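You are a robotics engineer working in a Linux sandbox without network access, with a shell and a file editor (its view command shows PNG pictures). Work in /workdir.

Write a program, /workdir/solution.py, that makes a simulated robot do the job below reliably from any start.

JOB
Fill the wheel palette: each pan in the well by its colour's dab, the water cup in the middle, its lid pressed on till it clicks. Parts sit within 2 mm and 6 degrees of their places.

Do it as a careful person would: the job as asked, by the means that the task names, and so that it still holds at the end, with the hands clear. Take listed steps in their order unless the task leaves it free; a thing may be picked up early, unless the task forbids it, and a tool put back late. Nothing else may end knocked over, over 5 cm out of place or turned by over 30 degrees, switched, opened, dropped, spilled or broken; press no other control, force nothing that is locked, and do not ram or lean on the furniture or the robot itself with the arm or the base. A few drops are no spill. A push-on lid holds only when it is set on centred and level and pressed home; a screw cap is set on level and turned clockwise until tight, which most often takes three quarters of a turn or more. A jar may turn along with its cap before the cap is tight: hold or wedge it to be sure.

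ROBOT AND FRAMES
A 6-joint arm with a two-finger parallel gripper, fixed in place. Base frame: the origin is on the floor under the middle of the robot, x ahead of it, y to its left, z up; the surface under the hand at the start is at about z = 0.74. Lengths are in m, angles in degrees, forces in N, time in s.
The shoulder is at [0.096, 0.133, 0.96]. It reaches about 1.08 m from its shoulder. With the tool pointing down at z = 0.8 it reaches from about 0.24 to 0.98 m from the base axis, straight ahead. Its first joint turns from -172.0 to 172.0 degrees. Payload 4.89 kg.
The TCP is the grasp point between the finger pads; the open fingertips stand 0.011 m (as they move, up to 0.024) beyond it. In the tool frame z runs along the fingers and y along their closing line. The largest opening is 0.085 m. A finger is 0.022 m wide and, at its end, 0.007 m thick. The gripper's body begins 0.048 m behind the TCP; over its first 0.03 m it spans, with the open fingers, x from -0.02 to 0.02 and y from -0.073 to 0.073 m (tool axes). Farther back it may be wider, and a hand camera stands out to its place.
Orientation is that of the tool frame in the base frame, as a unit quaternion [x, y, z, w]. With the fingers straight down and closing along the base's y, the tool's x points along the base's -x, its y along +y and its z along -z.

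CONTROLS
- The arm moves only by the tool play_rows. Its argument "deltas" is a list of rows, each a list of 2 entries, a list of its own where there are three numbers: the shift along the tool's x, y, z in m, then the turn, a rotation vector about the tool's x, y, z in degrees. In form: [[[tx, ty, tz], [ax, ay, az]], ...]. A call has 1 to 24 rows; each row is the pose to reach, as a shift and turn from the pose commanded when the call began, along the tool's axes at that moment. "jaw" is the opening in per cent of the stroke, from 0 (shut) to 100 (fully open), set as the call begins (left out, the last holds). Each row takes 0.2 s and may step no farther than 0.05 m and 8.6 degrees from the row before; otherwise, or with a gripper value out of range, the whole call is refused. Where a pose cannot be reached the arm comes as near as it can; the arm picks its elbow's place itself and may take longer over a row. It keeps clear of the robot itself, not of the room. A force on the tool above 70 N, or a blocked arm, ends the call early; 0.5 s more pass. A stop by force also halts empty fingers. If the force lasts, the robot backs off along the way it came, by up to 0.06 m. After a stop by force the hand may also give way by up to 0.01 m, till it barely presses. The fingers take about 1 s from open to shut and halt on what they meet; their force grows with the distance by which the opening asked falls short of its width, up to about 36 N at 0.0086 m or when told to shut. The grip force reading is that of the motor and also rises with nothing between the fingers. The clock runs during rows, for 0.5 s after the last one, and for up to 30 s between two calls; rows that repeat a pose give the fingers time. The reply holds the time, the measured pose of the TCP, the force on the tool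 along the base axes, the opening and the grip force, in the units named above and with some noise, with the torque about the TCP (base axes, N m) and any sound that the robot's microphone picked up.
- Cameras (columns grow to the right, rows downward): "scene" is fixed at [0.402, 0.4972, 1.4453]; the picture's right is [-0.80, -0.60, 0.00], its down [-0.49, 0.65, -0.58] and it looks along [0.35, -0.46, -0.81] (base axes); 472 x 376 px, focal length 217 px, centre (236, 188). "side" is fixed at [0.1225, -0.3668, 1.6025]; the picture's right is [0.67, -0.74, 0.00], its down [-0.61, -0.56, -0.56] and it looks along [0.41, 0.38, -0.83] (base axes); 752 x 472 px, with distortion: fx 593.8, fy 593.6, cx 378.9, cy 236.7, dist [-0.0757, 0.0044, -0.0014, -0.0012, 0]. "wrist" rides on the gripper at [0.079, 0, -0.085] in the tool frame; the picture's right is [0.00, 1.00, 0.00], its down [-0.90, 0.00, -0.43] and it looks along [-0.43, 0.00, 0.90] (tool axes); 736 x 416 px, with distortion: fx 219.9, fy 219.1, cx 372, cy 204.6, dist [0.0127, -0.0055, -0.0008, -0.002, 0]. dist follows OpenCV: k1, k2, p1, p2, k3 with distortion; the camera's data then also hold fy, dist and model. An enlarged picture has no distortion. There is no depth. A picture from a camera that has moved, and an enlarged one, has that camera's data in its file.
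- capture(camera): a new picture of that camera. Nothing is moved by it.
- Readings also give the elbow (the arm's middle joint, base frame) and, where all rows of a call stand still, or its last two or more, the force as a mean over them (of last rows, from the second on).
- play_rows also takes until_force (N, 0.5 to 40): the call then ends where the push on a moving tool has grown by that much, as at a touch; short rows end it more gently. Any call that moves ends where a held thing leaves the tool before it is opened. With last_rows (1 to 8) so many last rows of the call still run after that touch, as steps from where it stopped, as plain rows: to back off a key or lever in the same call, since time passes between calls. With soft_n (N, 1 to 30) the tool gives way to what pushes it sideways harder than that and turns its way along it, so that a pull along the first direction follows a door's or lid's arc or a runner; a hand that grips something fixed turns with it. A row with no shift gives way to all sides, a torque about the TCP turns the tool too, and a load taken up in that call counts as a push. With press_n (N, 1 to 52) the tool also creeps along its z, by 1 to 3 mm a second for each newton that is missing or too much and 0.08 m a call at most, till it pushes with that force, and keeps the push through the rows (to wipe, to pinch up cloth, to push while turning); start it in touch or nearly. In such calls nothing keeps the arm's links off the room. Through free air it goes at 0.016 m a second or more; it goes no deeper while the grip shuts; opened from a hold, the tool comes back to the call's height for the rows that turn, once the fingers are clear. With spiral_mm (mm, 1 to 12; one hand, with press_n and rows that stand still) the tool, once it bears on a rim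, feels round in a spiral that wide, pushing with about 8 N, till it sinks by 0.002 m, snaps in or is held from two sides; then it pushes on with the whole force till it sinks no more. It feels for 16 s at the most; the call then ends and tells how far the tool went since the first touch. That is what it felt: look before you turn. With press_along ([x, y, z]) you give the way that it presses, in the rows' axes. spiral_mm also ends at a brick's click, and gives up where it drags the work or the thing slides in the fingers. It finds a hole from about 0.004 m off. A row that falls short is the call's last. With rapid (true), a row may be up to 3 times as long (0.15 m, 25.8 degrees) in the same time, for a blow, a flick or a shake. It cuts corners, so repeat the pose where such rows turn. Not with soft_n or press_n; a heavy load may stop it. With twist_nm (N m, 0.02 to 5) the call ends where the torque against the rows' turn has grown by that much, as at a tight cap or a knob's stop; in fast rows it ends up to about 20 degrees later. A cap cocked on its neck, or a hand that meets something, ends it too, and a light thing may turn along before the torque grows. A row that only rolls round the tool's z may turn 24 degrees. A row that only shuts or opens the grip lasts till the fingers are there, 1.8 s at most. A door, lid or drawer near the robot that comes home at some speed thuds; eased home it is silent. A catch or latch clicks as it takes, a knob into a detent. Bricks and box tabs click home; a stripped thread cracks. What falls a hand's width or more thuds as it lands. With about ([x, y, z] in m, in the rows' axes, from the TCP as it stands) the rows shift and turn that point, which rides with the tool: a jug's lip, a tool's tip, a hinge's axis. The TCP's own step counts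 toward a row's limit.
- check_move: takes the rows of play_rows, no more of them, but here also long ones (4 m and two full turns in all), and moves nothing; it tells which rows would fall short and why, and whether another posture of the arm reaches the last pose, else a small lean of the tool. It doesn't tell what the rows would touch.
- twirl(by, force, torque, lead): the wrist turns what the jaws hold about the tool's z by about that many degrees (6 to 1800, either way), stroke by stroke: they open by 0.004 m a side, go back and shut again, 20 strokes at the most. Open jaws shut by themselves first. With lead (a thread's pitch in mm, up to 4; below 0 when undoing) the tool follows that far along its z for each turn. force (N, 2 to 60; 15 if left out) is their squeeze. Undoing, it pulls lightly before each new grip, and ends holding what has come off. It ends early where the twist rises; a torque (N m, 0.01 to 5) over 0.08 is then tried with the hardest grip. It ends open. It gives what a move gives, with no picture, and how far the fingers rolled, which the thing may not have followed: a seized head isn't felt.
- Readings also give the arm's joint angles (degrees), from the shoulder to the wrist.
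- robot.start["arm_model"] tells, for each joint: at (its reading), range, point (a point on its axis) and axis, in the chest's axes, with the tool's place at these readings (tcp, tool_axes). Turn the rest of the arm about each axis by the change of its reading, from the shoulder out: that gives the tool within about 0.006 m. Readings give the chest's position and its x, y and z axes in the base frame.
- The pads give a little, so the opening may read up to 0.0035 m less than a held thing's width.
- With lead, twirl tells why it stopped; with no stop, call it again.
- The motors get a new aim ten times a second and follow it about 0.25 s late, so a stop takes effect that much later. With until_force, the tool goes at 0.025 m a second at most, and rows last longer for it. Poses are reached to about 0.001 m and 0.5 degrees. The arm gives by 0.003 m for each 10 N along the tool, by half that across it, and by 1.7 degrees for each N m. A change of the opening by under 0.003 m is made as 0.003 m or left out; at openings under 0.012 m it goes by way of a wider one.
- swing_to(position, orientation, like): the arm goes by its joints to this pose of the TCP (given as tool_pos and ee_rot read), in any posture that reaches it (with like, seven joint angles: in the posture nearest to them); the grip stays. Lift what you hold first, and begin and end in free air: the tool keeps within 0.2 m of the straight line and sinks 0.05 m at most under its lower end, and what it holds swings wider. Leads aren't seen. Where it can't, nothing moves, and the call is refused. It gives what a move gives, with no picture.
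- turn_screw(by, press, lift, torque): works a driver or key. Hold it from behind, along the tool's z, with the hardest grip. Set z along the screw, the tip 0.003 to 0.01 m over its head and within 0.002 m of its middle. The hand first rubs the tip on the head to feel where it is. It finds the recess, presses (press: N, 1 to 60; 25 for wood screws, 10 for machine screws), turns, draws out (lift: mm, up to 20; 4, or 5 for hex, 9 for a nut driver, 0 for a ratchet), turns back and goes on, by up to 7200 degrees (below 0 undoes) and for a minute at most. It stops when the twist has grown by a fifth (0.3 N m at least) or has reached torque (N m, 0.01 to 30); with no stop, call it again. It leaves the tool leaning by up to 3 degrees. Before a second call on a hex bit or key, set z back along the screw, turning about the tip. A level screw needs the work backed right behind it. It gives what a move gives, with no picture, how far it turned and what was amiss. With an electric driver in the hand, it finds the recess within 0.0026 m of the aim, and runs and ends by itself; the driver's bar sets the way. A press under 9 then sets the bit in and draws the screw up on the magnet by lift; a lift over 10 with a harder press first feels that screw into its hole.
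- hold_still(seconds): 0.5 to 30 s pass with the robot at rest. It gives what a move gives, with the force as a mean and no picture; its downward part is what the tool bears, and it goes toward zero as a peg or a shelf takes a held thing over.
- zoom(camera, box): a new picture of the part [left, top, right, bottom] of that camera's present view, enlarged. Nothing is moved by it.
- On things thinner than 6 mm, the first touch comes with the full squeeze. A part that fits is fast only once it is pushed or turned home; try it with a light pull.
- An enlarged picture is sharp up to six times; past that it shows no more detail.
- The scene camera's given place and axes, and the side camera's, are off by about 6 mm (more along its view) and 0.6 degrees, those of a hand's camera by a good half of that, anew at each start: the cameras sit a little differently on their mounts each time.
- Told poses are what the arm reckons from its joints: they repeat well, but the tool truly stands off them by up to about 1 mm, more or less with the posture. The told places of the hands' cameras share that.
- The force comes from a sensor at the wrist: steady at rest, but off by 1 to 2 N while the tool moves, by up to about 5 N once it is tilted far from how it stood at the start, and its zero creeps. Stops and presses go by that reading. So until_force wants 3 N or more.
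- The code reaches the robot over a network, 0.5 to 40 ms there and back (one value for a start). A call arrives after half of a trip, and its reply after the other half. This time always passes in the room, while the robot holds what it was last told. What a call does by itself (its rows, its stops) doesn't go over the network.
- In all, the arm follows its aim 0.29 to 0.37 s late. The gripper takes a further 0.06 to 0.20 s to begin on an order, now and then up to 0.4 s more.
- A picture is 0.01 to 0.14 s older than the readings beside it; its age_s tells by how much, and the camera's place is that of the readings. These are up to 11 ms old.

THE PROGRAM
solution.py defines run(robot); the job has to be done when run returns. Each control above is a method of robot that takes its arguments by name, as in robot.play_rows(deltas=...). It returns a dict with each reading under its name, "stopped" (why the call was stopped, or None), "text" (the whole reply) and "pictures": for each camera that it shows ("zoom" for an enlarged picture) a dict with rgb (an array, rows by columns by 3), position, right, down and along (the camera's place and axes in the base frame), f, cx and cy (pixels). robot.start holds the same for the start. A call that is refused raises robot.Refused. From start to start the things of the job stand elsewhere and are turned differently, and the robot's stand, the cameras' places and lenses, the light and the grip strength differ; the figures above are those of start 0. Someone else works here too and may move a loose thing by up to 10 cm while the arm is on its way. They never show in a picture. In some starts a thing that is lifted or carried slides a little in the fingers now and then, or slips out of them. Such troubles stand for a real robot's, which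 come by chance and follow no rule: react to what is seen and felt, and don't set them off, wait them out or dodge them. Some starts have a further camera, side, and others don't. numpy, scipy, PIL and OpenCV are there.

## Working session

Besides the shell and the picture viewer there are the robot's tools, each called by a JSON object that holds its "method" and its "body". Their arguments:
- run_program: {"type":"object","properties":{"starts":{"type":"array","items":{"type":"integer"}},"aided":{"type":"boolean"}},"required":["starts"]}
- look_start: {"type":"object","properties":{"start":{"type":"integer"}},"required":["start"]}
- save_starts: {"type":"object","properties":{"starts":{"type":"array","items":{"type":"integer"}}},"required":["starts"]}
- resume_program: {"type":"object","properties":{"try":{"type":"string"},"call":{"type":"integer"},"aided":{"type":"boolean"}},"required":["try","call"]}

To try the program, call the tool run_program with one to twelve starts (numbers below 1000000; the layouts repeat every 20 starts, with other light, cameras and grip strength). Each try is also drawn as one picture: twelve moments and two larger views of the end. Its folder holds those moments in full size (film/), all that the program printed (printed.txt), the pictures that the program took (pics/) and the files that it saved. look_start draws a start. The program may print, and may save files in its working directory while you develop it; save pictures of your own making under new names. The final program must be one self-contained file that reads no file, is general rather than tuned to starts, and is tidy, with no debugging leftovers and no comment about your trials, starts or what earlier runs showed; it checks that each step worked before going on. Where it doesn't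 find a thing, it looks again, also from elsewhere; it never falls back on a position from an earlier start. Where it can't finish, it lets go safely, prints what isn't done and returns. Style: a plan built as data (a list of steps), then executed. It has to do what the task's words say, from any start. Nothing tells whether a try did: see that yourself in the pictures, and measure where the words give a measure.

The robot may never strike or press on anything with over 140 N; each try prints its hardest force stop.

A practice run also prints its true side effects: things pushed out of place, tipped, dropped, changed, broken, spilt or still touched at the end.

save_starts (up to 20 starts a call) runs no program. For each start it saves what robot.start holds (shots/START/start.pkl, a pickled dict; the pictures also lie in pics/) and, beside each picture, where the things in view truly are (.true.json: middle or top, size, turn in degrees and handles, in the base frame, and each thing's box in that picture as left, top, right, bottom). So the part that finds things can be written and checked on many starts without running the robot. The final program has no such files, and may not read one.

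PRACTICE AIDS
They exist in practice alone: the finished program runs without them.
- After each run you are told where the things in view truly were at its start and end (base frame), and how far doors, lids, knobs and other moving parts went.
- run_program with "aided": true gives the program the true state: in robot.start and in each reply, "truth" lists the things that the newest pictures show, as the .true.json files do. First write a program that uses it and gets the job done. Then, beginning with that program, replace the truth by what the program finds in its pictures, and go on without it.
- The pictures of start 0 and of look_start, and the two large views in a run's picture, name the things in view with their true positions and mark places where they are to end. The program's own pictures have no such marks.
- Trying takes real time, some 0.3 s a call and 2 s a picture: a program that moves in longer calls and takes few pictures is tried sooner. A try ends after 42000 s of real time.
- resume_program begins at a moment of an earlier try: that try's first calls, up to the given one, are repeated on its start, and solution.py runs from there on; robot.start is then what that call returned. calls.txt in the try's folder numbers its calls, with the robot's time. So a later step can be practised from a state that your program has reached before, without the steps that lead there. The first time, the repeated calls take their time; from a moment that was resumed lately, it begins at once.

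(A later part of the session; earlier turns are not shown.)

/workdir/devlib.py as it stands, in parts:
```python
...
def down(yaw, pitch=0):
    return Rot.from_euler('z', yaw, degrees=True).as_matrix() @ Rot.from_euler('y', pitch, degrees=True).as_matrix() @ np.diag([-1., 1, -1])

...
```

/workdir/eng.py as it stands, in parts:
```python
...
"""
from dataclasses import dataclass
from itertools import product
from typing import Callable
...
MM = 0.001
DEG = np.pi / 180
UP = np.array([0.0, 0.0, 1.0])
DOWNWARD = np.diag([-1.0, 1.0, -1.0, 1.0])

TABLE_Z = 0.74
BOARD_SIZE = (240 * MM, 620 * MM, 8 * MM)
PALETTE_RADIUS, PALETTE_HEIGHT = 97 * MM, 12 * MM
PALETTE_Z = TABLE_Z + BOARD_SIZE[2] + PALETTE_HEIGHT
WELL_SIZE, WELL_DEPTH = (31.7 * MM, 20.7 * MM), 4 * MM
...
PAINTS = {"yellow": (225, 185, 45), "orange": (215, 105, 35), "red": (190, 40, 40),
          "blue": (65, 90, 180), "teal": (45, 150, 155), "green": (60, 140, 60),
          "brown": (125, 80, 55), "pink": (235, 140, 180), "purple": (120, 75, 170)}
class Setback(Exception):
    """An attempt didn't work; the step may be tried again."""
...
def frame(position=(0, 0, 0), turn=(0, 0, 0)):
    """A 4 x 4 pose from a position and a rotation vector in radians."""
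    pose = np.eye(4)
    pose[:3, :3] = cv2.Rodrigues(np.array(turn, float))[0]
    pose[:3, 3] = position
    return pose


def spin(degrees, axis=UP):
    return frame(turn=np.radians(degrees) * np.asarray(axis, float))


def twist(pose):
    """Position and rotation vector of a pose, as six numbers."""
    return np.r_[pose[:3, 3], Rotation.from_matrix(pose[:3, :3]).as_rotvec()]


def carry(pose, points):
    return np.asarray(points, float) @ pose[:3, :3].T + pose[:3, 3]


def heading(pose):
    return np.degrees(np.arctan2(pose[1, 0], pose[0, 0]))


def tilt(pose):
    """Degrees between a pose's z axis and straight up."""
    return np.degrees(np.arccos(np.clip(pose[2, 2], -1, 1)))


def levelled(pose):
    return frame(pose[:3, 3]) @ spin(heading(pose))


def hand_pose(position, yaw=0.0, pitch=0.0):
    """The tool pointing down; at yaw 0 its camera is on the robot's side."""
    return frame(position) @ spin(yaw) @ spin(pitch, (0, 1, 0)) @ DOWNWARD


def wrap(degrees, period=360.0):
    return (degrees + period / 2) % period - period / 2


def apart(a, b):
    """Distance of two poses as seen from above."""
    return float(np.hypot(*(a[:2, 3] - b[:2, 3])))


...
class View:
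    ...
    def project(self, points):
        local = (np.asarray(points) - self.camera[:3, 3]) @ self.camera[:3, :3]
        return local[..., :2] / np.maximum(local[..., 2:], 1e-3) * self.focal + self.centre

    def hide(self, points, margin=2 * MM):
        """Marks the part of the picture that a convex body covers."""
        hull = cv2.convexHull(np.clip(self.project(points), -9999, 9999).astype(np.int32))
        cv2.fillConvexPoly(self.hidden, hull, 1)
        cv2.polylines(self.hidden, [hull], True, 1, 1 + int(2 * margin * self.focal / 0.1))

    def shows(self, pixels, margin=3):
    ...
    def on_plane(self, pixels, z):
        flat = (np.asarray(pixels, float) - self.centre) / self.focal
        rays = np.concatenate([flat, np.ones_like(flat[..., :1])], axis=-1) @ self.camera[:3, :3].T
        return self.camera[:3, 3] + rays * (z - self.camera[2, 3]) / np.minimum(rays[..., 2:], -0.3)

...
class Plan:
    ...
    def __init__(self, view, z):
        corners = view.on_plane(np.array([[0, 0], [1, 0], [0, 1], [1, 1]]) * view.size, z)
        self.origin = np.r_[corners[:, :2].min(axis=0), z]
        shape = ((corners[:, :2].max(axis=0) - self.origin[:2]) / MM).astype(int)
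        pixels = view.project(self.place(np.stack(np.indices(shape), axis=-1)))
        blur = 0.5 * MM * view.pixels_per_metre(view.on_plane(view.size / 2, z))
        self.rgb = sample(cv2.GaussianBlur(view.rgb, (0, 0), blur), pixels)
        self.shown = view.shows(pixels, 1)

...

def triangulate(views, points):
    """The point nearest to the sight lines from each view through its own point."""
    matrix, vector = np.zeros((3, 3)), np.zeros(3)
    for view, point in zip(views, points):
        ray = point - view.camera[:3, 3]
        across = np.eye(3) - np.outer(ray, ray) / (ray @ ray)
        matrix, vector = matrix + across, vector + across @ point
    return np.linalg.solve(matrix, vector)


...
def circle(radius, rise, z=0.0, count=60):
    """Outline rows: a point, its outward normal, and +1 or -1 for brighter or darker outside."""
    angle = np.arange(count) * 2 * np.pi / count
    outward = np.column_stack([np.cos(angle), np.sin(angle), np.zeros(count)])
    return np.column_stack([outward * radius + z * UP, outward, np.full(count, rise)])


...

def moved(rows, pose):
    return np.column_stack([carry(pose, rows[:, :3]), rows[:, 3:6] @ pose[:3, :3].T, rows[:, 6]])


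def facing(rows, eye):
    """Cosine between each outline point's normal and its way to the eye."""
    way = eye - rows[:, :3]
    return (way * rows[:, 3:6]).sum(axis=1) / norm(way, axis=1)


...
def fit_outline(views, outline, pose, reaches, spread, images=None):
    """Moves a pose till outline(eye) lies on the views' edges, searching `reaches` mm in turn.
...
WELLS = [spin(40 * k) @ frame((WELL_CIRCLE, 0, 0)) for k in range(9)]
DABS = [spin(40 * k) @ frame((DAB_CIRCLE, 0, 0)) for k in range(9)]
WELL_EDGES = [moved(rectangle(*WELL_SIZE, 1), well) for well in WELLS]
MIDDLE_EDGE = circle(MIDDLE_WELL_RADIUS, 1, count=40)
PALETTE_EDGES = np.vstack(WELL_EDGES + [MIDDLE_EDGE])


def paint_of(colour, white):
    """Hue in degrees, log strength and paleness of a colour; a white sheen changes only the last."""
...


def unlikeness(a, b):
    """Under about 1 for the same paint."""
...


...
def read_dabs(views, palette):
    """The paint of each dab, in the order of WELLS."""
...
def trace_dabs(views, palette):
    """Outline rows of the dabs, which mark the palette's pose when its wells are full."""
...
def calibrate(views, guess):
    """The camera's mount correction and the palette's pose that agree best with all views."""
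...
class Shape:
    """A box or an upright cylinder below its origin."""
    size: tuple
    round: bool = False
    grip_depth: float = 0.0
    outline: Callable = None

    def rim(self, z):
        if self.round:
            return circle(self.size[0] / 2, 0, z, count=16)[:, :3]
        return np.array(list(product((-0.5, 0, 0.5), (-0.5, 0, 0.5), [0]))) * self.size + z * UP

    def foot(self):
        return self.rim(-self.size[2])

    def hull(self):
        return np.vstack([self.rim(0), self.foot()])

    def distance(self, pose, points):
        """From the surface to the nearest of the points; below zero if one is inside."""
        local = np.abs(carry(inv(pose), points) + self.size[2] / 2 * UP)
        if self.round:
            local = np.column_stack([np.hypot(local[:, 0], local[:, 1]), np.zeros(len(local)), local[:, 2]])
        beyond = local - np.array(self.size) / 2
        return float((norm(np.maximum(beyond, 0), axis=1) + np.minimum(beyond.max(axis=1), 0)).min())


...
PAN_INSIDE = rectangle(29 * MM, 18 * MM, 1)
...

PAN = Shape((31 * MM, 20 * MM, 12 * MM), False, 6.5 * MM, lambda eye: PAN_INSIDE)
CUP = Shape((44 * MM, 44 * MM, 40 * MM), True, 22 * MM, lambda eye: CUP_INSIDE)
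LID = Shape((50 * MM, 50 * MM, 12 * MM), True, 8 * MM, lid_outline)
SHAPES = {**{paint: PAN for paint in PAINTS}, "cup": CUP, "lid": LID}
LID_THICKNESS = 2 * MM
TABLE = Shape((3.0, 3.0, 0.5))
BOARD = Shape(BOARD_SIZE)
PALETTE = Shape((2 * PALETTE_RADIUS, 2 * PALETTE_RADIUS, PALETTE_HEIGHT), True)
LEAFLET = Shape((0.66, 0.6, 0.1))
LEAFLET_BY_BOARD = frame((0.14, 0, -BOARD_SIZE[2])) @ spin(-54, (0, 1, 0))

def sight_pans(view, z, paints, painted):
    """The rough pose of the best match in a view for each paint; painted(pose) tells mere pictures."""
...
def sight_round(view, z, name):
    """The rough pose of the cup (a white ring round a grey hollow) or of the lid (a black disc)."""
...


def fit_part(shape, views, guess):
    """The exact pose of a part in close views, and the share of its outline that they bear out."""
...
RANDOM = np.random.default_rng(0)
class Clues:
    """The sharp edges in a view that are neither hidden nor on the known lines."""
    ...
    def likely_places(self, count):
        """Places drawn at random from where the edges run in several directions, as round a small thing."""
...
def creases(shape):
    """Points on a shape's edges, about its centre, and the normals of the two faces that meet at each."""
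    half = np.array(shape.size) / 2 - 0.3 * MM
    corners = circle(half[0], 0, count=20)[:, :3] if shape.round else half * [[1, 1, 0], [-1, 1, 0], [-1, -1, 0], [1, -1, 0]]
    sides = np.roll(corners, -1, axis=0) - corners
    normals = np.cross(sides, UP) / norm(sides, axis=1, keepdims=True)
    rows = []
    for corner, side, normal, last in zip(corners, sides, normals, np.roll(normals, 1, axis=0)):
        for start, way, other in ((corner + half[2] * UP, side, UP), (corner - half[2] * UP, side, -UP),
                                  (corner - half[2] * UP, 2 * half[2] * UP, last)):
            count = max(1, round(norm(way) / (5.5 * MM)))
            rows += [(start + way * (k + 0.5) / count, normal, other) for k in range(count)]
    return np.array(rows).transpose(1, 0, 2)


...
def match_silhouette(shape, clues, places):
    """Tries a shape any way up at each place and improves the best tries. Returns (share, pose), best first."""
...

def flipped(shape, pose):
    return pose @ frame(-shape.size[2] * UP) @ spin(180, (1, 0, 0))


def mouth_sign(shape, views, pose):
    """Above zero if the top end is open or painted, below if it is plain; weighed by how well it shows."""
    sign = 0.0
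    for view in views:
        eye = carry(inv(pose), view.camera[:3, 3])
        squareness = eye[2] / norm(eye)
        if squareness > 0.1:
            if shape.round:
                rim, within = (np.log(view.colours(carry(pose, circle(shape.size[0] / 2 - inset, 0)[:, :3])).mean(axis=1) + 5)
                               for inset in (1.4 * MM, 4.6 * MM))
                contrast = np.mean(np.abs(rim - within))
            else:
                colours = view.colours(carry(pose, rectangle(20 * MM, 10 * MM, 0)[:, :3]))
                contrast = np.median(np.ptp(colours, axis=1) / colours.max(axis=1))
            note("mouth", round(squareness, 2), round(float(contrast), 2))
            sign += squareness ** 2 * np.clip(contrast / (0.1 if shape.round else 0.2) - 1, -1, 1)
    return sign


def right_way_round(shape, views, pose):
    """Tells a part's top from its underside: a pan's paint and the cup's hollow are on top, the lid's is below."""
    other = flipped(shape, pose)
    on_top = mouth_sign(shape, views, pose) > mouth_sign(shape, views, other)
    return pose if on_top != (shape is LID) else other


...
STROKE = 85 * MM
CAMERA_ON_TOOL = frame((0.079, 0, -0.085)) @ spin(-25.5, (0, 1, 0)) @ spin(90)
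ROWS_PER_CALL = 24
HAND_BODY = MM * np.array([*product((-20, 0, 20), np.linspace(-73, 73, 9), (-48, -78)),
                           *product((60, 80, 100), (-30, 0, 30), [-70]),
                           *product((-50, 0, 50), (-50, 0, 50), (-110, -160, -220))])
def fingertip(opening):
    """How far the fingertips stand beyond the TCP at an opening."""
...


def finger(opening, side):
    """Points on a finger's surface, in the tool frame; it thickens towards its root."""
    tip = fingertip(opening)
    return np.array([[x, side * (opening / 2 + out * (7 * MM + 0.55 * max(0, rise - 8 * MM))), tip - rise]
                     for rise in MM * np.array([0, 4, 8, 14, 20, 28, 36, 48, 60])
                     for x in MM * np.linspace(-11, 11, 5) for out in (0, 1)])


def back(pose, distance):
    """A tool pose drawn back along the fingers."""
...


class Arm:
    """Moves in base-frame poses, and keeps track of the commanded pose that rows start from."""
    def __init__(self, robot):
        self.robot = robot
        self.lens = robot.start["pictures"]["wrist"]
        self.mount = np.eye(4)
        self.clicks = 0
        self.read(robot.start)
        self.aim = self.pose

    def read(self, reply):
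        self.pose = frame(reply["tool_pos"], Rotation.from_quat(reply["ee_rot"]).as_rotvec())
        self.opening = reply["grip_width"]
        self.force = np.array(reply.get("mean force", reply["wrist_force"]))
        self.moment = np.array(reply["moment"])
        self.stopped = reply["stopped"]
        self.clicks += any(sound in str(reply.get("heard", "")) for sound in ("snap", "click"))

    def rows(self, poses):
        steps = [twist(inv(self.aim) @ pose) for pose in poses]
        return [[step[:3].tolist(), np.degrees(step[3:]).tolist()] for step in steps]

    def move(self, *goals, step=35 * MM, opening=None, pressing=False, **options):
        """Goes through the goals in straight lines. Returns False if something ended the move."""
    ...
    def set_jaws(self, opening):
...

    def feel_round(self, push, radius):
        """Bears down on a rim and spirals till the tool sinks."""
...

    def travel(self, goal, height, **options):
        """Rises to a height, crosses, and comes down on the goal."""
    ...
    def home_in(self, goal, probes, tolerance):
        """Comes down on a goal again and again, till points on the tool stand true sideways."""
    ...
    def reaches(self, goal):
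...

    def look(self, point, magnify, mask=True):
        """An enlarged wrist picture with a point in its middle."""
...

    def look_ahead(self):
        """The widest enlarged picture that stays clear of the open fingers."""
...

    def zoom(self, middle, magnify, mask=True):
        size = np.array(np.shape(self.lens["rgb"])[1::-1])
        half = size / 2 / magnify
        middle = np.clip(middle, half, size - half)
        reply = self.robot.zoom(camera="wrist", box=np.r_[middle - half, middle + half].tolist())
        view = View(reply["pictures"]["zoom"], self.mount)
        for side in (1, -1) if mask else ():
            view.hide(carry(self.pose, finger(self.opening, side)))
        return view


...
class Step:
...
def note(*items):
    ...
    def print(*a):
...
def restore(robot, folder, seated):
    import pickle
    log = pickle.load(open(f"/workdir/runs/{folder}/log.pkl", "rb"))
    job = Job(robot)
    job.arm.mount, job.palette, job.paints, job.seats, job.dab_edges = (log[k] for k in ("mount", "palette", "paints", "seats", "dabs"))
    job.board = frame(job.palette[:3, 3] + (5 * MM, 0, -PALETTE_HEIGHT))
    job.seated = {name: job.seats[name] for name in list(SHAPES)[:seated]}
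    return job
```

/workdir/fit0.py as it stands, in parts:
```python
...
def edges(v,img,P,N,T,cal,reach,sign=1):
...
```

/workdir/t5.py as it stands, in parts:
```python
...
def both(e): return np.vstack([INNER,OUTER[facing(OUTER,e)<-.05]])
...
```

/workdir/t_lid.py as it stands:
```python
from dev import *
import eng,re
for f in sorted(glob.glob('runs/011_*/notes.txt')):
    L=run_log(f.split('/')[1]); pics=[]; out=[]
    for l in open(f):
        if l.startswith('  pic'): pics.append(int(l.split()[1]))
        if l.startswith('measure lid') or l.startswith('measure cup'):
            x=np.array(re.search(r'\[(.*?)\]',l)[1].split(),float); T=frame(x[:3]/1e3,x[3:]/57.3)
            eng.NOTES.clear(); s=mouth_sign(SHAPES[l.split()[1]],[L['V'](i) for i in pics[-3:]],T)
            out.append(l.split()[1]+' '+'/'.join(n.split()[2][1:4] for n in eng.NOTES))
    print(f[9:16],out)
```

```bash
cd /workdir && mkdir -p old && cp -r src old/src_011 && rm src/50_job.py && python - <<'E'
def sub(f,pairs):
    s=open(f).read()
    for a,b in pairs:
        assert s.count(a)==1,(f,a,s.count(a))
        s=s.replace(a,b)
    open(f,'w').write(s)
sub('src/00_head.py',[("from dataclasses import dataclass\n","from collections import Counter\nfrom contextlib import suppress\nfrom copy import copy\nfrom dataclasses import dataclass\n"),
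 ("UP = np.array([0.0, 0.0, 1.0])\n","AHEAD, LEFT, UP = np.eye(3)\n"),
 ("PALETTE_Z = TABLE_Z","PALETTE_Z = TABLE_Z")])
sub('src/10_geometry.py',[("def twist(pose):",'''def raised(pose, height):
    return frame(height * UP) @ pose


def twist(pose):'''),
 ('''def hand_pose(position, yaw=0.0, pitch=0.0):
    """The tool pointing down; at yaw 0 its camera is on the robot's side."""
    return frame(position) @ spin(yaw) @ spin(pitch, (0, 1, 0)) @ DOWNWARD''','''def hand_pose(position, yaw=0.0, pitch=0.0, roll=0.0):
    """The tool pointing down; at yaw 0 its camera is on the robot's side, and pitch lifts the camera."""
    return frame(position) @ spin(yaw) @ spin(roll, AHEAD) @ spin(pitch, LEFT) @ DOWNWARD''')])
sub('src/20_view.py',[('''    def hide(self, points, margin=2 * MM):
        """Marks the part of the picture that a convex body covers."""
        hull = cv2.convexHull(np.clip(self.project(points), -9999, 9999).astype(np.int32))
        cv2.fillConvexPoly(self.hidden, hull, 1)
        cv2.polylines(self.hidden, [hull], True, 1, 1 + int(2 * margin * self.focal / 0.1))
''','''    def without(self, bodies, margin=2 * MM):
        """The same view with what some convex bodies cover marked as hidden."""
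        view = copy(self)
        view.hidden = self.hidden.copy()
        for points in bodies:
            hull = cv2.convexHull(np.clip(self.project(points), -9999, 9999).astype(np.int32))
            cv2.fillConvexPoly(view.hidden, hull, 1)
            cv2.polylines(view.hidden, [hull], True, 1, 1 + int(2 * margin * self.focal / 0.1))
        return view
'''),
 ("def moved(rows, pose):",'''def corners(length, width, z=0.0):
    return np.array([[1, 1, 0], [-1, 1, 0], [-1, -1, 0], [1, -1, 0]]) * (length / 2, width / 2, 0) + z * UP


def moved(rows, pose):'''),
 ('''        corners = view.on_plane(np.array([[0, 0], [1, 0], [0, 1], [1, 1]]) * view.size, z)
        self.origin = np.r_[corners[:, :2].min(axis=0), z]
        shape = ((corners[:, :2].max(axis=0) - self.origin[:2]) / MM).astype(int)''','''        field = view.on_plane(np.array([[0, 0], [1, 0], [0, 1], [1, 1]]) * view.size, z)
        self.origin = np.r_[field[:, :2].min(axis=0), z]
        shape = ((field[:, :2].max(axis=0) - self.origin[:2]) / MM).astype(int)''')])
sub('src/30_palette.py',[("PALETTE_EDGES = np.vstack(WELL_EDGES + [MIDDLE_EDGE])\n",'''PALETTE_EDGES = np.vstack(WELL_EDGES + [MIDDLE_EDGE])
WELL_LINES = [line - depth * UP for depth in (0, WELL_DEPTH)
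              for line in [MIDDLE_EDGE[:, :3]] + [carry(well, corners(*WELL_SIZE)) for well in WELLS]]
''')])
sub('src/35_parts.py',[('''    grip_depth: float = 0.0
    outline: Callable = None
''','''    grip_depth: float = 0.0
    balance_depth: float = 0.0
    outline: Callable = None

    def middle(self, pose):
        return pose @ frame(-self.size[2] / 2 * UP)

    def standing(self, pose):
        """A pose with the same middle, but upright."""
        return raised(levelled(self.middle(pose)), self.size[2] / 2)

    def sides(self):
        """For each way to take it by its sides: the turn about its z, the width held and the span across."""
        if self.round:
            return [(turn, *self.size[:2]) for turn in range(0, 360, 15)]
        return [(90 * k, self.size[1 - k % 2], self.size[k % 2]) for k in range(4)]
'''),
 ("False, 6.5 * MM, lambda","False, 6.5 * MM, 6 * MM, lambda"),("True, 22 * MM, lambda","True, 22 * MM, 23 * MM, lambda"),("True, 8 * MM, lid_outline","True, 8 * MM, 4 * MM, lid_outline"),
 ("spin(-54, (0, 1, 0))","spin(-54, LEFT)")])
s=open('src/37_overturned.py').read()
a=s.index('    corners = circle(half[0]'); b=s.index('        for start, way, other')
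s=s[:a]+'''    ring = circle(half[0], 0, count=20)[:, :3] if shape.round else corners(*2 * half[:2])
    sides = np.roll(ring, -1, axis=0) - ring
    normals = np.cross(sides, UP) / norm(sides, axis=1, keepdims=True)
    rows = []
    for corner, side, normal, last in zip(ring, sides, normals, np.roll(normals, 1, axis=0)):
'''+s[b:]
s=s.replace("contrast / (0.1 if shape.round else 0.2) - 1","contrast / 0.2 - 1").replace('''def flipped(shape, pose):
    return pose @ frame(-shape.size[2] * UP) @ spin(180, (1, 0, 0))


''','').replace("other = flipped(shape, pose)","other = pose @ frame(-shape.size[2] * UP) @ spin(180, AHEAD)")
s+='''def landing_cost(shape, span, degrees):
    """How far from upright a part ends, and how hard it falls, when it is let go at a tilt."""
    limits = np.degrees(np.arctan2(span / 2, [shape.size[2] - shape.balance_depth, -shape.balance_depth]))
    quarters = np.searchsorted(limits, degrees)
    return 10 * quarters + abs(degrees - 90 * quarters) / 12 + 12 * (np.abs(limits - degrees).min() < 7)


'''
open('src/37_overturned.py','w').write(s)
sub('src/40_arm.py',[("spin(-25.5, (0, 1, 0))","spin(-25.5, LEFT)"),
 ('''def finger(opening, side):
    """Points on a finger's surface, in the tool frame; it thickens towards its root."""
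    tip = fingertip(opening)
    return np.array([[x, side * (opening / 2 + out * (7 * MM + 0.55 * max(0, rise - 8 * MM))), tip - rise]
                     for rise in MM * np.array([0, 4, 8, 14, 20, 28, 36, 48, 60])
                     for x in MM * np.linspace(-11, 11, 5) for out in (0, 1)])
''','''def fingers(opening):
    """Points on the surface of each finger, in the tool frame; they thicken towards their roots."""
    return (FINGER + (0, opening / 2, fingertip(opening))) * [[[1, 1, 1]], [[1, -1, 1]]]


def hand(*openings):
    return np.vstack([HAND_BODY] + [finger for opening in openings for finger in fingers(opening)])
'''),
 ("HAND_BODY = MM","FINGER = MM * np.array([(x, out * (7 + 0.55 * max(0, rise - 8)), -rise) for x, out, rise in\n                        product(np.linspace(-11, 11, 5), (0, 1), (0, 4, 8, 14, 20, 28, 36, 48, 60))])\nHAND_BODY = MM"),
 ("        self.clicks = 0\n","        self.clicks = self.knocks = 0\n"),
 ("        self.moment = np.array(reply[\"moment\"])\n",""),
 ('''for sound in ("snap", "click"))
''','''for sound in ("snap", "click"))
        if any(words in str(self.stopped) for words in ("passed its", "blocked")):
            self.knocks += 1
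            self.aim = self.pose
            raise Setback("the arm has met something")
'''),
 ('''        for side in (1, -1) if mask else ():
            view.hide(carry(self.pose, finger(self.opening, side)))
        return view
''','''        return view.without(carry(self.pose, fingers(self.opening))) if mask else view
''')])
sub('src/90_dev.py',[("    job.seated = {name: job.seats[name] for name in list(SHAPES)[:seated]}\n","    job.seated = {name: job.seats[name] for name in list(SHAPES)[:seated]}\n    job.done = {'palette', 'survey', *job.seated}\n")])
E
cat > src/50_scene.py <<'E'
# ---------------------------------------------------------------- what is known of the scene

class Scene:
    """Loose parts have `places` in the base frame; `seats` and `seated` are in the palette's frame."""

    def __init__(self):
        self.palette = self.board = self.dab_edges = None
        self.paints, self.seats = {}, {}
        self.places, self.seated = {}, {}
        self.done = set()

    def where(self, name):
        return self.palette @ self.seated[name] if name in self.seated else self.places.get(name)

    def hulls(self, names):
        return [carry(self.where(name), SHAPES[name].hull()) for name in names if self.where(name) is not None]

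    def marks(self):
        """The palette's outline rows that no seated part covers."""
        covered = [self.seats[name][:2, 3] for name in self.seated]
        return np.vstack([self.dab_edges] + [edges for edges in WELL_EDGES + [MIDDLE_EDGE] if all(
            norm(edges[:, :2].mean(axis=0) - middle) > 5 * MM for middle in covered)])

    def track_palette(self, view, guess=None):
        """Renews the palette's pose from a view; False if it isn't about where it was."""
        marks = self.marks()
        pose, share = fit_outline([view.without(self.hulls(self.seated), MM)], lambda eye: marks,
                                  self.palette if guess is None else guess,
                                  (4, 2.5, 1.5, 1, 0.6), (4, 4, 1, 0.2, 0.2, 3))
        note("track", twist(inv(self.palette) @ pose), share)
        if share > 0.6:
            self.palette = pose
        return share > 0.6

    def painted(self, pose):
        """Whether a patch of colour there would be a dab or a picture on the leaflet."""
        x, y = pose[:2, 3] - self.board[:2, 3]
        return (x > 0.145 and abs(y) < 0.3) or min(apart(pose, self.palette @ dab) for dab in DABS) < 6 * MM

    def sight(self, view, name, z):
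        if name in PAINTS:
            return sight_pans(view, z, self.paints, self.painted)
        return sight_round(view, z, name)

    def notice(self, view):
        """Notes where a wide view shows the loose parts, unless a better pose is known."""
        view, seen = view.without(self.hulls(self.seated)), {}
        for name in ("red", "cup", "lid"):
            seen.update(self.sight(view, name, self.board[2, 3] + SHAPES[name].size[2] - 2 * MM))
        for name, pose in seen.items():
            if name not in self.seated and (name not in self.places or apart(pose, self.places[name]) > 10 * MM):
                self.places[name] = pose
        return seen

    def clues(self, view, name):
        """The edges in a view that the palette and the other parts don't explain."""
        dabs = [carry(self.palette @ dab, corners(9 * MM, 22 * MM)) for dab in DABS]
        others = self.hulls(other for other in SHAPES if other != name)
        return Clues(view.without(dabs + others, 1.5 * MM), [carry(self.palette, line) for line in WELL_LINES])

    def room_for_hand(self, tool, openings, ignore, sunk=False):
        """The least distance from the hand to the things about and, unless sunk, to what they lie on."""
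        points = carry(tool, hand(*openings))
        things = [(SHAPES[name], self.where(name)) for name in SHAPES if name not in ignore]
        things.append((LEAFLET, self.board @ LEAFLET_BY_BOARD))
        floors = [(TABLE, raised(self.board, -BOARD_SIZE[2])), (BOARD, self.board), (PALETTE, self.palette)]
        return min([shape.distance(pose, points) for shape, pose in things if pose is not None]
                   + [shape.distance(pose, points) + 2 * MM for shape, pose in floors if not sunk])

    def in_seat(self, name, pose):
        seat = self.palette @ self.seats[name]
        turned = 0 if SHAPES[name].round else abs(wrap(heading(pose) - heading(seat), 180))
        note("seat", name, twist(inv(seat) @ pose), tilt(pose))
        return apart(pose, seat) < 1.6 * MM and abs(pose[2, 3] - seat[2, 3]) < 1.3 * MM and max(tilt(pose), turned) < 4.5


E
cat > src/52_finder.py <<'E'
# ---------------------------------------------------------------- looking

LOOKOUT_Z = 1.05
CLEAR_Z = PALETTE_Z + 0.07
LOOKOUTS = [(0.69, 0.03), (0.58, 0.03), (0.79, 0.03), (0.66, 0.22), (0.66, -0.18), (0.8, 0.2), (0.8, -0.16), (0.46, 0.03)]
SURVEY = [(-0.02, 0.21), (-0.02, -0.21), (0.06, 0.22), (0.06, 0), (0.06, -0.22), (-0.02, -0.4),
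          (-0.14, -0.24), (-0.14, 0), (-0.14, 0.24), (-0.02, 0.38)]
SWEEPS = [(0, 0), (0.04, 0.22), (-0.13, 0.22), (-0.18, 0), (-0.13, -0.22), (0.04, -0.22), (0.08, 0), (0, -0.44)]
CALIBRATION = [(0, 0, -0.02, 0.11), (0, 0, -0.13, 0), (0, 0, -0.02, -0.11), (75, 0, -0.02, 0), (0, -20, -0.02, 0),
               (0, 15, -0.02, 0), (-75, 0, -0.02, 0)]
THREE_SIDES = [(-0.1, 0, 0), (-0.02, 0.05, 0), (-0.02, -0.05, 0)]
OVERTURNED = 30


class Finder(Scene):
    """Takes the camera round to keep the scene up to date."""

    def __init__(self, robot):
        super().__init__()
        self.arm = Arm(robot)

    def go_to_look(self, tool):
        """Takes the open hand to a viewpoint, or as near to it as its reach and the leaflet allow."""
        leaflet, reach = self.board @ LEAFLET_BY_BOARD, np.interp(tool[2, 3], (CLEAR_Z, LOOKOUT_Z), (0.89, 0.83))
        while tool[0, 3] > 0.3 and (norm(tool[:2, 3] - (0.06, 0)) > reach
                                    or LEAFLET.distance(leaflet, carry(tool, hand(STROKE))) < 15 * MM):
            tool = frame(-0.01 * AHEAD) @ tool
        self.arm.travel(tool, CLEAR_Z, opening=STROKE)

    def views_of(self, point, height, magnify, yaw=0, shifts=THREE_SIDES):
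        views = []
        for shift in shifts:
            self.go_to_look(hand_pose((*point[:2], height), yaw) @ frame(shift))
            views.append(self.arm.look(point, magnify))
        return views

    def spot_palette(self):
        """Looks from place to place; yields each view of the palette with its rough pose."""
        first = [] if self.palette is None else [self.palette[:2, 3] - (0.01, 0)]
        for x, y in first + LOOKOUTS:
            self.arm.travel(hand_pose((x, y, LOOKOUT_Z)), LOOKOUT_Z, opening=STROKE)
            view = self.arm.look_ahead()
            rough = spot_palette(view)
            if rough is not None:
                yield view, rough

    def study_palette(self):
        """Finds the palette, calibrates the camera on it and reads which paint each well is for."""
        _, rough = next(self.spot_palette(), (None, None))
        if rough is None:
            raise Setback("the palette isn't in sight")
        views = []
        for yaw, pitch, *shift in CALIBRATION:
            self.arm.travel(hand_pose(rough[:3, 3], yaw, pitch) @ frame((*shift, -0.12)), CLEAR_Z + 0.03)
            views.append(self.arm.look(rough[:3, 3], 1.7))
        self.arm.mount, palette = calibrate(views, rough)
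        dabs = read_dabs(views, palette)
        costs = [[unlikeness(paint_of(colour, 225), dab) for dab in dabs] for colour in PAINTS.values()]
        for name, well in zip(PAINTS, linear_sum_assignment(costs)[1]):
            self.paints[name] = dabs[well]
            self.seats[name] = raised(WELLS[well], PAN.size[2] - WELL_DEPTH)
        self.seats["cup"] = frame((CUP.size[2] - WELL_DEPTH) * UP)
        self.seats["lid"] = raised(self.seats["cup"], LID_THICKNESS)
        self.palette, self.dab_edges = palette, trace_dabs(views, palette)
        self.board = frame(palette[:3, 3] + (5 * MM, 0, -PALETTE_HEIGHT))

    def refind_palette(self):
        """Finds a palette that may have been moved; its dabs tell which way round it stands."""
        for view, rough in self.spot_palette():
            dabs = read_dabs([view], rough)
            wells = {name: round(heading(self.seats[name]) / 40) for name in PAINTS}
            turn = min(range(9), key=lambda k: sum(
                min(3, unlikeness(self.paints[name], dabs[(well + k) % 9])) for name, well in wells.items()))
            rough[2, 3] = self.palette[2, 3]
            if self.track_palette(view, rough @ spin(40 * turn)):
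                return
        raise Setback("the palette isn't in sight")

    def look_round(self, stations):
        for offset in stations:
            self.go_to_look(hand_pose((*self.board[:2, 3] + offset, LOOKOUT_Z)))
            yield self.notice(self.arm.look_ahead())

    def survey(self):
        """Looks over both halves of the board."""
        list(self.look_round(SURVEY[:2]))

    def measure(self, name, guess):
        """The exact pose of a part near a guess, from three close views; None if it isn't there."""
        shape = SHAPES[name]
        yaw = 0 if shape.round else wrap(heading(guess), 180)
        for _ in range(3):
            point = guess[:3, 3]
            views = self.views_of(point, max(CLEAR_Z, point[2] + 0.06), 2.6 if shape.round else 3.4, yaw)
            seen = [(view, pose) for view in views if (pose := self.sight(view, name, point[2]).get(name)) is not None]
            if seen:
                start = seen[0][1].copy()
                if len(seen) > 1:
                    start[:3, 3] = triangulate(seen)
                pose, share = fit_part(shape, views, start)
                note("measure", name, len(seen), twist(pose), share, "dz", (pose[2, 3] - self.palette[2, 3]) / MM, tilt(pose))
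                if share > 0.6 and -15 * MM < pose[2, 3] - self.palette[2, 3] < 60 * MM:
                    pose = levelled(pose) if tilt(pose) < 4.5 else pose
                    return right_way_round(shape, views, pose) if shape is LID else pose
            guess = self.notice(self.arm.look(point, 1.4)).get(name)
            if guess is None:
                break
            yaw = wrap(yaw + 60, 180)
        return self.make_out(name, views, point)

    def make_out(self, name, views, point):
        """The pose of a part that lies overturned near a point; None if the views show none."""
        shape = SHAPES[name]
        places = point[:2] + RANDOM.uniform(-22 * MM, 22 * MM, (24000, 2))
        share, pose = match_silhouette(shape, [self.clues(view, name) for view in views], places)[0]
        note("make out", name, share, twist(shape.middle(pose)), tilt(pose))
        if share < 0.56:
            return None
        if 45 < tilt(pose) < 135:
            along_axis = wrap(np.degrees(np.arctan2(pose[1, 2], pose[0, 2])), 180)
            views = views + self.views_of(shape.middle(pose)[:3, 3], CLEAR_Z, 2.6, along_axis, [(0.03, 0, 0)])
        pose = right_way_round(shape, views, pose)
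        return pose if tilt(pose) > OVERTURNED else None

    def sweep(self, name, place):
        """Yields what may be the part, any way up, within about a hand's length of a place."""
        shape, tried = SHAPES[name], []
        views = self.views_of(np.r_[place, self.board[2, 3]], CLEAR_Z + 0.07, 1.8)
        sightings = [seen[name] for seen in map(self.notice, views) if name in seen]
        yield from sightings[:1]
        clues = [self.clues(view, name) for view in views]
        places = clues[0].likely_places(80000)
        places = places[np.all(places - self.board[:2, 3] < (0.145, 0.38), axis=1)]
        for share, pose in match_silhouette(shape, clues, places) if len(places) > 1000 else ():
            pose = shape.standing(pose)
            if share > 0.5 and len(tried) < 3 and all(apart(pose, other) > 20 * MM for other in tried):
                note("sweep", name, share, twist(pose))
                tried.append(pose)
                yield pose

    def guesses(self, name):
        """Yields places to look for a part, from where it was last outwards."""
        last = self.places.pop(name, None)
        if last is not None:
            last = SHAPES[name].standing(last) if tilt(last) > OVERTURNED else last
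            yield last
            yield from self.sweep(name, last[:2, 3])
        yield from (seen[name] for seen in self.look_round(SURVEY) if name in seen)
        for offset in SWEEPS:
            yield from self.sweep(name, self.board[:2, 3] + offset)

    def find(self, name):
        for guess in self.guesses(name):
            pose = self.measure(name, guess)
            if pose is not None:
                self.places[name] = pose
                return pose
        raise Setback("it isn't in sight")

    def sits(self, name):
        """Finds and measures a part, and tells whether it lies in its seat."""
        self.seated.pop(name, None)
        pose = self.find(name)
        if self.in_seat(name, pose):
            self.seated[name] = self.seats[name].copy()
            self.seated[name][:2, 3] = carry(inv(self.palette), pose[:3, 3])[:2]
        return name in self.seated

    def inspect(self):
        """Looks at everything that is done. What no longer sits in its seat is marked undone and returned."""
        views, amiss = self.views_of(self.palette[:3, 3], CLEAR_Z + 0.05, 1.8), []
        if not self.track_palette(views[0]):
            raise Setback("the palette has been moved")
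        for name in reversed(list(self.seated)):
            expected, lid = self.where(name), self.where("lid")
            if name == "cup" and lid is not None and apart(lid, expected) < 30 * MM:
                continue
            pose, share = fit_part(SHAPES[name], views, expected)
            note("inspect", name, share)
            if share > 0.6 and self.in_seat(name, pose):
                continue
            self.places[name], self.done = expected, self.done - {name}
            if self.sits(name):
                self.done.add(name)
            else:
                amiss.append(name)
        return amiss

    def check(self):
        amiss = self.inspect()
        if amiss:
            raise Setback("out of place: " + ", ".join(amiss))


E
cat > src/54_job.py <<'E'
# ---------------------------------------------------------------- handling

MOST_YAW = 120
SQUEEZE = 9 * MM
NUDGES = MM * np.array([(0, 0), (0, 0), (0.6, 0), (-0.6, 0), (0, 0.5), (0, -0.5)])
HOOKING = [(2.2, 13, 5), (2.2, 9.5, 5), (-0.5, 9.5, 5), (-0.5, 7, 0), (0, 2.5, 0)]
SPARE_SPOTS = list(product((-0.21, -0.26), (-0.05, -0.15, 0.05)))
LEANING_YAW = -90  # leaning to the right keeps the wrist away from its singular posture
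LEANS = np.arange(-28, 63, 3)


@dataclass
class Grip:
    """A way to take a part: its width, the room a side for the fingers, the hand's lean to set it down."""
    merit: float
    tool: np.ndarray
    width: float
    room: float = 0.0
    lean: float = 0.0


@dataclass
class Hold:
    """A part between the fingers, with its pose in the tool frame."""
    name: str
    pose: np.ndarray
    grip: Grip

    def hull(self):
        return carry(self.pose, SHAPES[self.name].hull())


class Job(Finder):
    """The steps that change the scene."""

    def __init__(self, robot):
        super().__init__(robot)
        self.hold = None

    def grips(self, name):
        """Ways to take an upright part, best first."""
        shape, options = SHAPES[name], []
        for (turn, width, span), room, shift, less in product(
                shape.sides(), (7, 4, 2), [0] if shape.round else (0, 4, -4), (0, 0.3)):
            height = fingertip(width) - shape.grip_depth * (1 - less)
            tool = self.places[name] @ spin(turn) @ frame((shift * MM, 0, height)) @ DOWNWARD
            yaw = abs(heading(tool @ DOWNWARD))
            if yaw <= MOST_YAW:
                free = self.room_for_hand(tool, (width + 2 * room * MM, width), [name]) / MM
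                merit = (min(free, 6) + 2 * min(free, 2) + 0.4 * room - 0.4 * abs(shift) - 5 * less
                         - 2.5 * (width > span) - yaw / 100 + 20 * tool[2, 0])
                if free > 0:
                    options.append(Grip(merit, tool, width, room * MM))
        return sorted(options, key=lambda grip: -grip.merit)

    def tipping_grips(self, name):
        """Ways to take an overturned part, those first that can set it down nearest to upright."""
        shape, pose, options = SHAPES[name], self.places[name], []
        for (turn, width, span), pitch in product(shape.sides(), (-32, -22, -10, 0, 14, 28)):
            middle = shape.middle(pose) @ spin(turn)
            yaw, roll = np.degrees([np.arctan2(-middle[0, 1], middle[1, 1]), np.arcsin(np.clip(middle[2, 1], -1, 1))])
            roll *= abs(roll) > 8
            if abs(yaw) > MOST_YAW or abs(roll) > 33:
                continue
            aimed = hand_pose(middle[:3, 3], yaw, pitch, roll)
            cost, lean = min((landing_cost(shape, span, tilt(hand_pose(UP, 0, lean) @ inv(aimed) @ pose)), lean)
                             for lean in LEANS)
            side = np.array(list(product(np.linspace(-0.5, 0.5, 9) * span * (not shape.round), [0],
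                                         np.linspace(-0.5, 0.5, 13) * shape.size[2])))
            leaning = hand_pose(UP, 0, lean)
            for shift, depth in product(MM * np.arange(-9, 10, 3), MM * np.arange(-4, 11, 2)):
                tool = aimed @ frame((shift, 0, depth - fingertip(width)))
                x, _, z = carry(inv(tool) @ middle, side).T
                held = np.mean((np.abs(x) < 10 * MM) & (z < fingertip(width) - MM))
                fall = (carry(leaning @ inv(tool) @ pose, shape.hull())[:, 2].min()
                        - carry(leaning, fingers(width))[..., 2].min()) / MM + 2
                if held > 0.3:
                    merit = 8 * min(held, 0.6) - cost - max(0, fall) - abs(yaw) / 100 - (abs(pitch) + 3 * abs(roll)) / 30
                    options.append(Grip(merit - 50 * abs(shift), tool, width, lean=lean))
        for grip in sorted(options, key=lambda grip: -grip.merit):
            for grip.room in (6 * MM, 3 * MM):
                if self.room_for_hand(grip.tool, (grip.width + 2 * grip.room, grip.width), [name]) > 3.2 * MM:
                    yield grip
                    break

    def hand_for(self, target):
        """The tool pose that brings the held part to a target, turned the handiest way."""
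        name, openings = self.hold.name, [self.hold.grip.width + 6 * MM]
        turns = np.arange(0, 360, 10 if SHAPES[name].round else 180)
        ignore = [name, "cup"] if name == "lid" else [name]
        return max((target @ spin(turn) @ inv(self.hold.pose) for turn in turns), key=lambda tool: min(
            self.room_for_hand(tool, openings, ignore, True) / MM, 3) - abs(heading(tool @ DOWNWARD)) / 30)

    def pick(self, name):
        """Takes a part that has just been measured."""
        arm, shape, pose = self.arm, SHAPES[name], self.places[name]
        upright = tilt(pose) < OVERTURNED
        self.notice(arm.look(pose[:3, 3], 1.4))
        self.places[name] = pose
        options = self.grips(name) if upright else self.tipping_grips(name)
        grip = next((grip for grip in islice(options, 40) if arm.reaches(grip.tool)), None)
        if grip is None:
            raise Setback("there is no room to take it")
        note("grip", name, grip.merit, heading(grip.tool @ DOWNWARD), grip.width, grip.room, "pitch", float(np.degrees(np.arcsin(grip.tool[2, 0]))), "lean", grip.lean)
        tool, inside = grip.tool, inv(grip.tool) @ pose
        depth = fingertip(grip.width) - carry(inside, shape.hull())[:, 2].min()
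        arm.travel(back(tool, depth + 22 * MM), CLEAR_Z, opening=grip.width + 2 * grip.room)
        if upright:
            now, share = fit_outline([arm.look(pose[:3, 3], 3)], shape.outline, pose,
                                     (2, 1, 0.6), (2, 2, 0.01, 0.01, 0.01, 2))
            note("confirm", twist(inv(pose) @ now), share)
            if share < 0.5 or apart(now, pose) > 2 * MM:
                raise Setback("it has been moved")
            tool = now @ inv(inside)
        arm.move(back(tool, depth + 5 * MM))
        if not arm.move(tool, step=3 * MM, until_force=5):
            raise Setback("the fingers met something")
        self.hold = Hold(name, inside, grip)
        del self.places[name]
        arm.set_jaws(grip.width - SQUEEZE)
        x, _, z, _, pitch, _ = twist(inv(arm.pose) @ tool)
        self.hold.pose = frame((x, 0, z), pitch * LEFT) @ inside
        note("held", arm.opening, twist(inv(arm.pose) @ tool))
        self.check_hold()
        arm.move(raised(arm.aim, 12 * MM), step=6 * MM)
        self.check_hold()

    def fetch(self, name):
        """Takes a measured part the right way up; an overturned one is first tipped over on the table."""
        for _ in range(6):
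            overturned = tilt(self.places[name]) >= OVERTURNED
            self.pick(name)
            if not overturned:
                return
            self.put_down(self.hold.grip.lean)
            self.find(name)
        raise Setback("it won't stay the right way up")

    def check_hold(self):
        if abs(self.arm.opening - self.hold.grip.width) > 3.6 * MM:
            if self.arm.opening < self.hold.grip.width - SQUEEZE + 3 * MM:
                self.let_go(self.palette[2, 3])
                raise Setback("it isn't between the fingers")
            raise Setback("it lies askew between the fingers")

    def let_go(self, top=None):
        """Opens the fingers and lifts them off the part, which is expected below with its top at that height."""
        arm, hold = self.arm, self.hold
        self.hold = None
        place = self.places[hold.name] = SHAPES[hold.name].standing(arm.pose @ hold.pose)
        place[2, 3] = place[2, 3] if top is None else top
        arm.set_jaws(max(arm.opening, hold.grip.width) + 2 * min(hold.grip.room, 4 * MM))
        rise = carry(arm.pose, hold.hull())[:, 2].max() - carry(arm.pose, fingers(arm.opening))[..., 2].min()
        arm.move(raised(arm.aim, rise + 8 * MM), step=6 * MM)

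    def carry_to(self, tool):
        """Takes the held part to a tool pose, low but clear of everything on the way."""
        load = np.vstack([self.hold.hull(), *fingers(self.arm.opening)])
        below = max(-(load @ pose[2, :3]).min() for pose in (self.arm.pose, tool))
        way = np.linspace(self.arm.pose[:2, 3], tool[:2, 3], 30)
        tops = [hull[:, 2].max() for hull in self.hulls(SHAPES) if norm(way - hull[:, :2].mean(axis=0), axis=1).min() < 0.09]
        arrived = self.arm.travel(tool, max(tops + [self.palette[2, 3] + 8 * MM]) + 9 * MM + below, step=25 * MM)
        self.check_hold()
        if not arrived:
            raise Setback("the arm didn't get there")

    def see_hold(self, top=None):
        """Renews the held part's place in the fingers from a picture, given its height if that was felt."""
        arm, shape = self.arm, SHAPES[self.hold.name]
        pose = arm.pose @ self.hold.pose
        if top is not None:
            pose[2, 3] = top
        view = arm.look(pose[:3, 3], 3 if shape.round else 5, mask=False)
        image = [60 * np.log(view.white + 6)]
        free, share = fit_outline([view], shape.outline, pose, (5, 3, 2, 1, 0.6), (3, 3, 2, 4, 4, 1), image)
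        pose[:3, 3] = view.on_plane(view.project(free[:3, 3]), pose[2, 3])
        outline = shape.outline if shape.round else lambda eye: PAN_INSIDE[facing(PAN_INSIDE, eye) > -0.3]
        pose, _ = fit_outline([view], outline, pose, (1, 0.6, 0.4), (1, 1, 0.01, 0.01, 0.01, 0.5), image)
        slid = norm(carry(inv(self.hold.pose) @ inv(arm.pose), pose[:3, 3]))
        note("in hand", twist(inv(self.hold.pose) @ inv(arm.pose) @ pose), share, "free", twist(inv(pose) @ free))
        if share < 0.5 or slid > 4.5 * MM or tilt(inv(pose) @ free) > 9:
            raise Setback("it has slid in the fingers")
        self.hold.pose = inv(arm.pose) @ pose

    def see_palette(self):
        """Renews the palette's pose with a part in the hand."""
        view = self.arm.look(self.palette[:3, 3], 1.5)
        return self.track_palette(view.without([carry(self.arm.pose, self.hold.hull())]))

    def hover(self, seat, lift):
        """Brings the held part over its seat, and makes sure of both."""
        self.carry_to(back(self.hand_for(self.palette @ seat), lift))
        if not self.see_palette():
            raise Setback("the palette has been moved")
        self.see_hold()

    def lower_into_well(self, seat):
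        """Feels the held part into its well; where it meets the rim it is lifted and tried beside."""
        arm, shape = self.arm, SHAPES[self.hold.name]
        for nudge in NUDGES:
            home = self.hand_for(self.palette @ seat) @ frame((*nudge, 0))
            error = arm.home_in(back(home, WELL_DEPTH + 1.2 * MM), carry(self.hold.pose, shape.foot()), 0.25 * MM)
            self.check_hold()
            arm.move(back(arm.aim, -WELL_DEPTH - 3.2 * MM), step=MM, pressing=True, until_force=4)
            note("probe", nudge / MM, "err", error / MM, "off", twist(inv(home) @ arm.pose), "F", arm.force)
            if arm.pose[2, 3] - home[2, 3] < 2.4 * MM:
                return
            if self.see_palette():
                self.see_hold(self.palette[2, 3] + shape.size[2])
            arm.move(back(arm.aim, 4 * MM))
        raise Setback("it won't go into its well")

    def lower_onto_cup(self, seat):
        """Hooks the held lid's edge over the cup and swings it level; failing that, feels round for the fit."""
        arm = self.arm
        home = self.hand_for(self.palette @ seat)
        skirt = frame(carry(self.hold.pose, -LID.size[2] * UP))

        def poised(ahead, above, lean):
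            return home @ frame((ahead * MM, 0, -above * MM)) @ skirt @ spin(-lean, LEFT) @ inv(skirt)

        arm.home_in(poised(*HOOKING[0]), skirt[None, :3, 3], 0.3 * MM)
        self.check_hold()
        for stage in HOOKING[1:]:
            arm.move(poised(*stage), step=0.7 * MM, until_force=4)
        note("hook", twist(inv(home) @ arm.pose), arm.force)
        if arm.pose[2, 3] - home[2, 3] > 4.5 * MM:
            arm.move(back(arm.aim, 4 * MM), poised(0, 12, 0), step=2 * MM)
            arm.feel_round(6, 3 * MM)
            note("spiral", twist(inv(home) @ arm.pose), arm.force)
            if arm.pose[2, 3] - home[2, 3] > 3.5 * MM:
                arm.move(back(arm.aim, 10 * MM), step=MM)
                raise Setback("it won't go over the cup")
            arm.move(poised(0, 3, 0), step=MM, until_force=6)

    def press_lid(self, seat):
        """Pushes on the lid's middle with shut fingers, harder and harder, till it clicks home."""
        arm = self.arm
        arm.travel(hand_pose(carry(self.palette @ seat, (fingertip(0) + 22 * MM) * UP)), CLEAR_Z)
        arm.set_jaws(0)
        self.track_palette(arm.look(self.palette[:3, 3], 1.5))
        home = hand_pose(carry(self.palette @ seat, fingertip(0) * UP))
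        arm.home_in(back(home, 14 * MM), np.zeros((1, 3)), 0.6 * MM)
        free, clicks = arm.force, arm.clicks
        arm.move(back(home, -2 * MM), step=2 * MM, until_force=4)
        for _ in range(16):
            push, height = arm.force[2] - free[2], arm.pose[2, 3] - home[2, 3]
            note("press", twist(inv(home) @ arm.pose), arm.force - free, arm.clicks)
            pressed = push > (18 if arm.clicks > clicks else 52)
            if pressed or height < -4 * MM or (height > 2.8 * MM and push > 8):
                break
            arm.move(back(arm.aim, -1.8 * MM), step=MM, pressing=True)
        arm.move(back(home, 25 * MM), step=8 * MM)
        if not pressed:
            raise Setback("it doesn't lie level on the cup")

    def put_down(self, lean=0):
        """Sets the held part on the free table in front of the board, with the hand leaning as told."""
        spots = [hand_pose(carry(self.board, (x, y, 0.01)), LEANING_YAW, lean) for x, y in SPARE_SPOTS]
        spot = max(spots, key=lambda tool: min(self.room_for_hand(tool, [0, STROKE], [], True), 0.03))
        above = spot[:3, 3] + 0.06 * UP
        try:
            self.carry_to(hand_pose(above, LEANING_YAW))
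            self.arm.move(hand_pose(above, LEANING_YAW, lean))
            self.check_hold()
        finally:
            if self.hold is not None:
                self.lay_down()
            self.arm.move(raised(self.arm.aim, max(0, CLEAR_Z - self.arm.aim[2, 3])))
            self.arm.move(hand_pose(self.arm.aim[:3, 3], heading(self.arm.aim @ DOWNWARD)))

    def lay_down(self):
        """Lowers the held part till it touches, or the fingertips nearly do, and lets go."""
        arm, start, table = self.arm, self.arm.aim, self.board[2, 3] - BOARD_SIZE[2]
        part, tips = (carry(start, body)[..., 2].min() - table for body in (self.hold.hull(), fingers(arm.opening)))
        if arm.move(raised(start, min(0, 12 * MM - min(part, tips))), step=4 * MM, until_force=4):
            arm.move(raised(start, 1.5 * MM - tips), step=1.5 * MM, until_force=4)
        note("laid", part / MM, tips / MM, (start[2, 3] - arm.pose[2, 3]) / MM, arm.force)
        self.let_go(table + SHAPES[self.hold.name].size[2])

    def empty_hand(self):
        """Lifts the hand out from between the parts, and sets down whatever it holds."""
        with suppress(Setback):
            if self.hold is not None:
                self.check_hold()
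        if self.arm.pose[2, 3] < CLEAR_Z:
            self.arm.move(raised(self.arm.aim, 15 * MM), step=5 * MM)
        if self.hold is not None:
            self.put_down()

    def recover(self):
        """After a setback: empties the hand and makes sure of the palette and of what is already done."""
        with suppress(Setback):
            self.empty_hand()
        if self.hold is None and self.palette is not None:
            with suppress(Setback):
                self.refind_palette()
                self.inspect()

    def confirm_seat(self, name):
        self.places[name] = self.palette @ self.seats[name]
        if not self.sits(name):
            raise Setback("it doesn't sit in its place")

    def fill_well(self, name):
        if not self.sits(name):
            self.fetch(name)
            self.hover(self.seats[name], 16 * MM)
            self.lower_into_well(self.seats[name])
            self.let_go()
            self.confirm_seat(name)

    def fit_lid(self, name):
        seat = self.seats[name]
        seat[:2, 3] = self.seated["cup"][:2, 3]
        if not self.sits(name):
            self.fetch(name)
            self.hover(seat, 20 * MM)
            self.lower_onto_cup(seat)
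            self.let_go()
        self.places[name] = self.palette @ self.seated.pop(name, seat)
        self.press_lid(seat)
        self.confirm_seat(name)

    def withdraw(self):
        """Leaves the hand empty and well above the work."""
        with suppress(Setback):
            self.empty_hand()
        with suppress(Setback):
            self.arm.travel(hand_pose((0.5, 0, LOOKOUT_Z)), LOOKOUT_Z, opening=None if self.hold else STROKE)


E
cat > src/60_plan.py <<'E'
# ---------------------------------------------------------------- the plan

MOST_TRIES, MOST_KNOCKS = 7, 3


@dataclass(frozen=True)
class Step:
    """`goal` names what the step achieves; it is due while that is undone and its `needs` are done."""
    goal: str
    title: str
    action: Callable
    arguments: tuple = ()
    needs: tuple = ("palette",)


PLAN = [
    Step("palette", "study the palette", Job.study_palette, needs=()),
    Step("survey", "look over the board", Job.survey),
    *[Step(paint, f"put the {paint} pan in its well", Job.fill_well, (paint,)) for paint in PAINTS],
    Step("pans", "check the pans", Job.check),
    Step("cup", "put the water cup in the middle", Job.fill_well, ("cup",)),
    Step("lid", "press the lid on the cup", Job.fit_lid, ("lid",), needs=("cup",)),
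    Step("all", "check the whole palette", Job.check),
]


def execute(job, plan):
    """Does the first due step, again and again; so what a check finds undone is done anew."""
    tries = Counter()
    while job.hold is None and job.arm.knocks < MOST_KNOCKS:
        due = [step for step in plan if step.goal not in job.done
               and job.done.issuperset(step.needs) and tries[step.goal] < MOST_TRIES]
        if not due:
            return
        step = due[0]
        tries[step.goal] += 1
        note("STEP", step.title)
        try:
            step.action(job, *step.arguments)
            job.done.add(step.goal)
        except Setback as setback:
            print(f"Setback in '{step.title}': {setback}.")
            job.recover()


def run(robot):
    job = Job(robot)
    try:
        execute(job, PLAN)
    finally:
        job.withdraw()
        undone = [step.title for step in PLAN if step.goal not in job.done]
        print("Not done: " + "; ".join(undone) + "." if undone else "The palette is filled and the lid is on.")
E
python - <<'E'
def sub(f,pairs):
    s=open(f).read()
    for a,b in pairs:
        assert s.count(a)==1,(f,a,s.count(a))
        s=s.replace(a,b)
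    open(f,'w').write(s)
sub('src/00_head.py',[("import product","import islice, product")])
sub('src/20_view.py',[('''def triangulate(views, points):
    """The point nearest to the sight lines from each view through its own point."""''','''def triangulate(sightings):
    """The point nearest to the sight lines from each view through the pose that it gave."""'''),
('''    for view, point in zip(views, points):
        ray = point - view.camera[:3, 3]''','''    for view, pose in sightings:
        ray = pose[:3, 3] - view.camera[:3, 3]'''),("vector + across @ point","vector + across @ pose[:3, 3]")])
E
sed -i 's/eng.NOTES.clear(); s=/eng.NOTES.clear(); s=/' t_lid.py; python -c "import dev" && python -m pyflakes eng.py 2>/dev/null | head; cat src/*.py > solution.py; wc -l solution.py
```

```text
1491 solution.py
```

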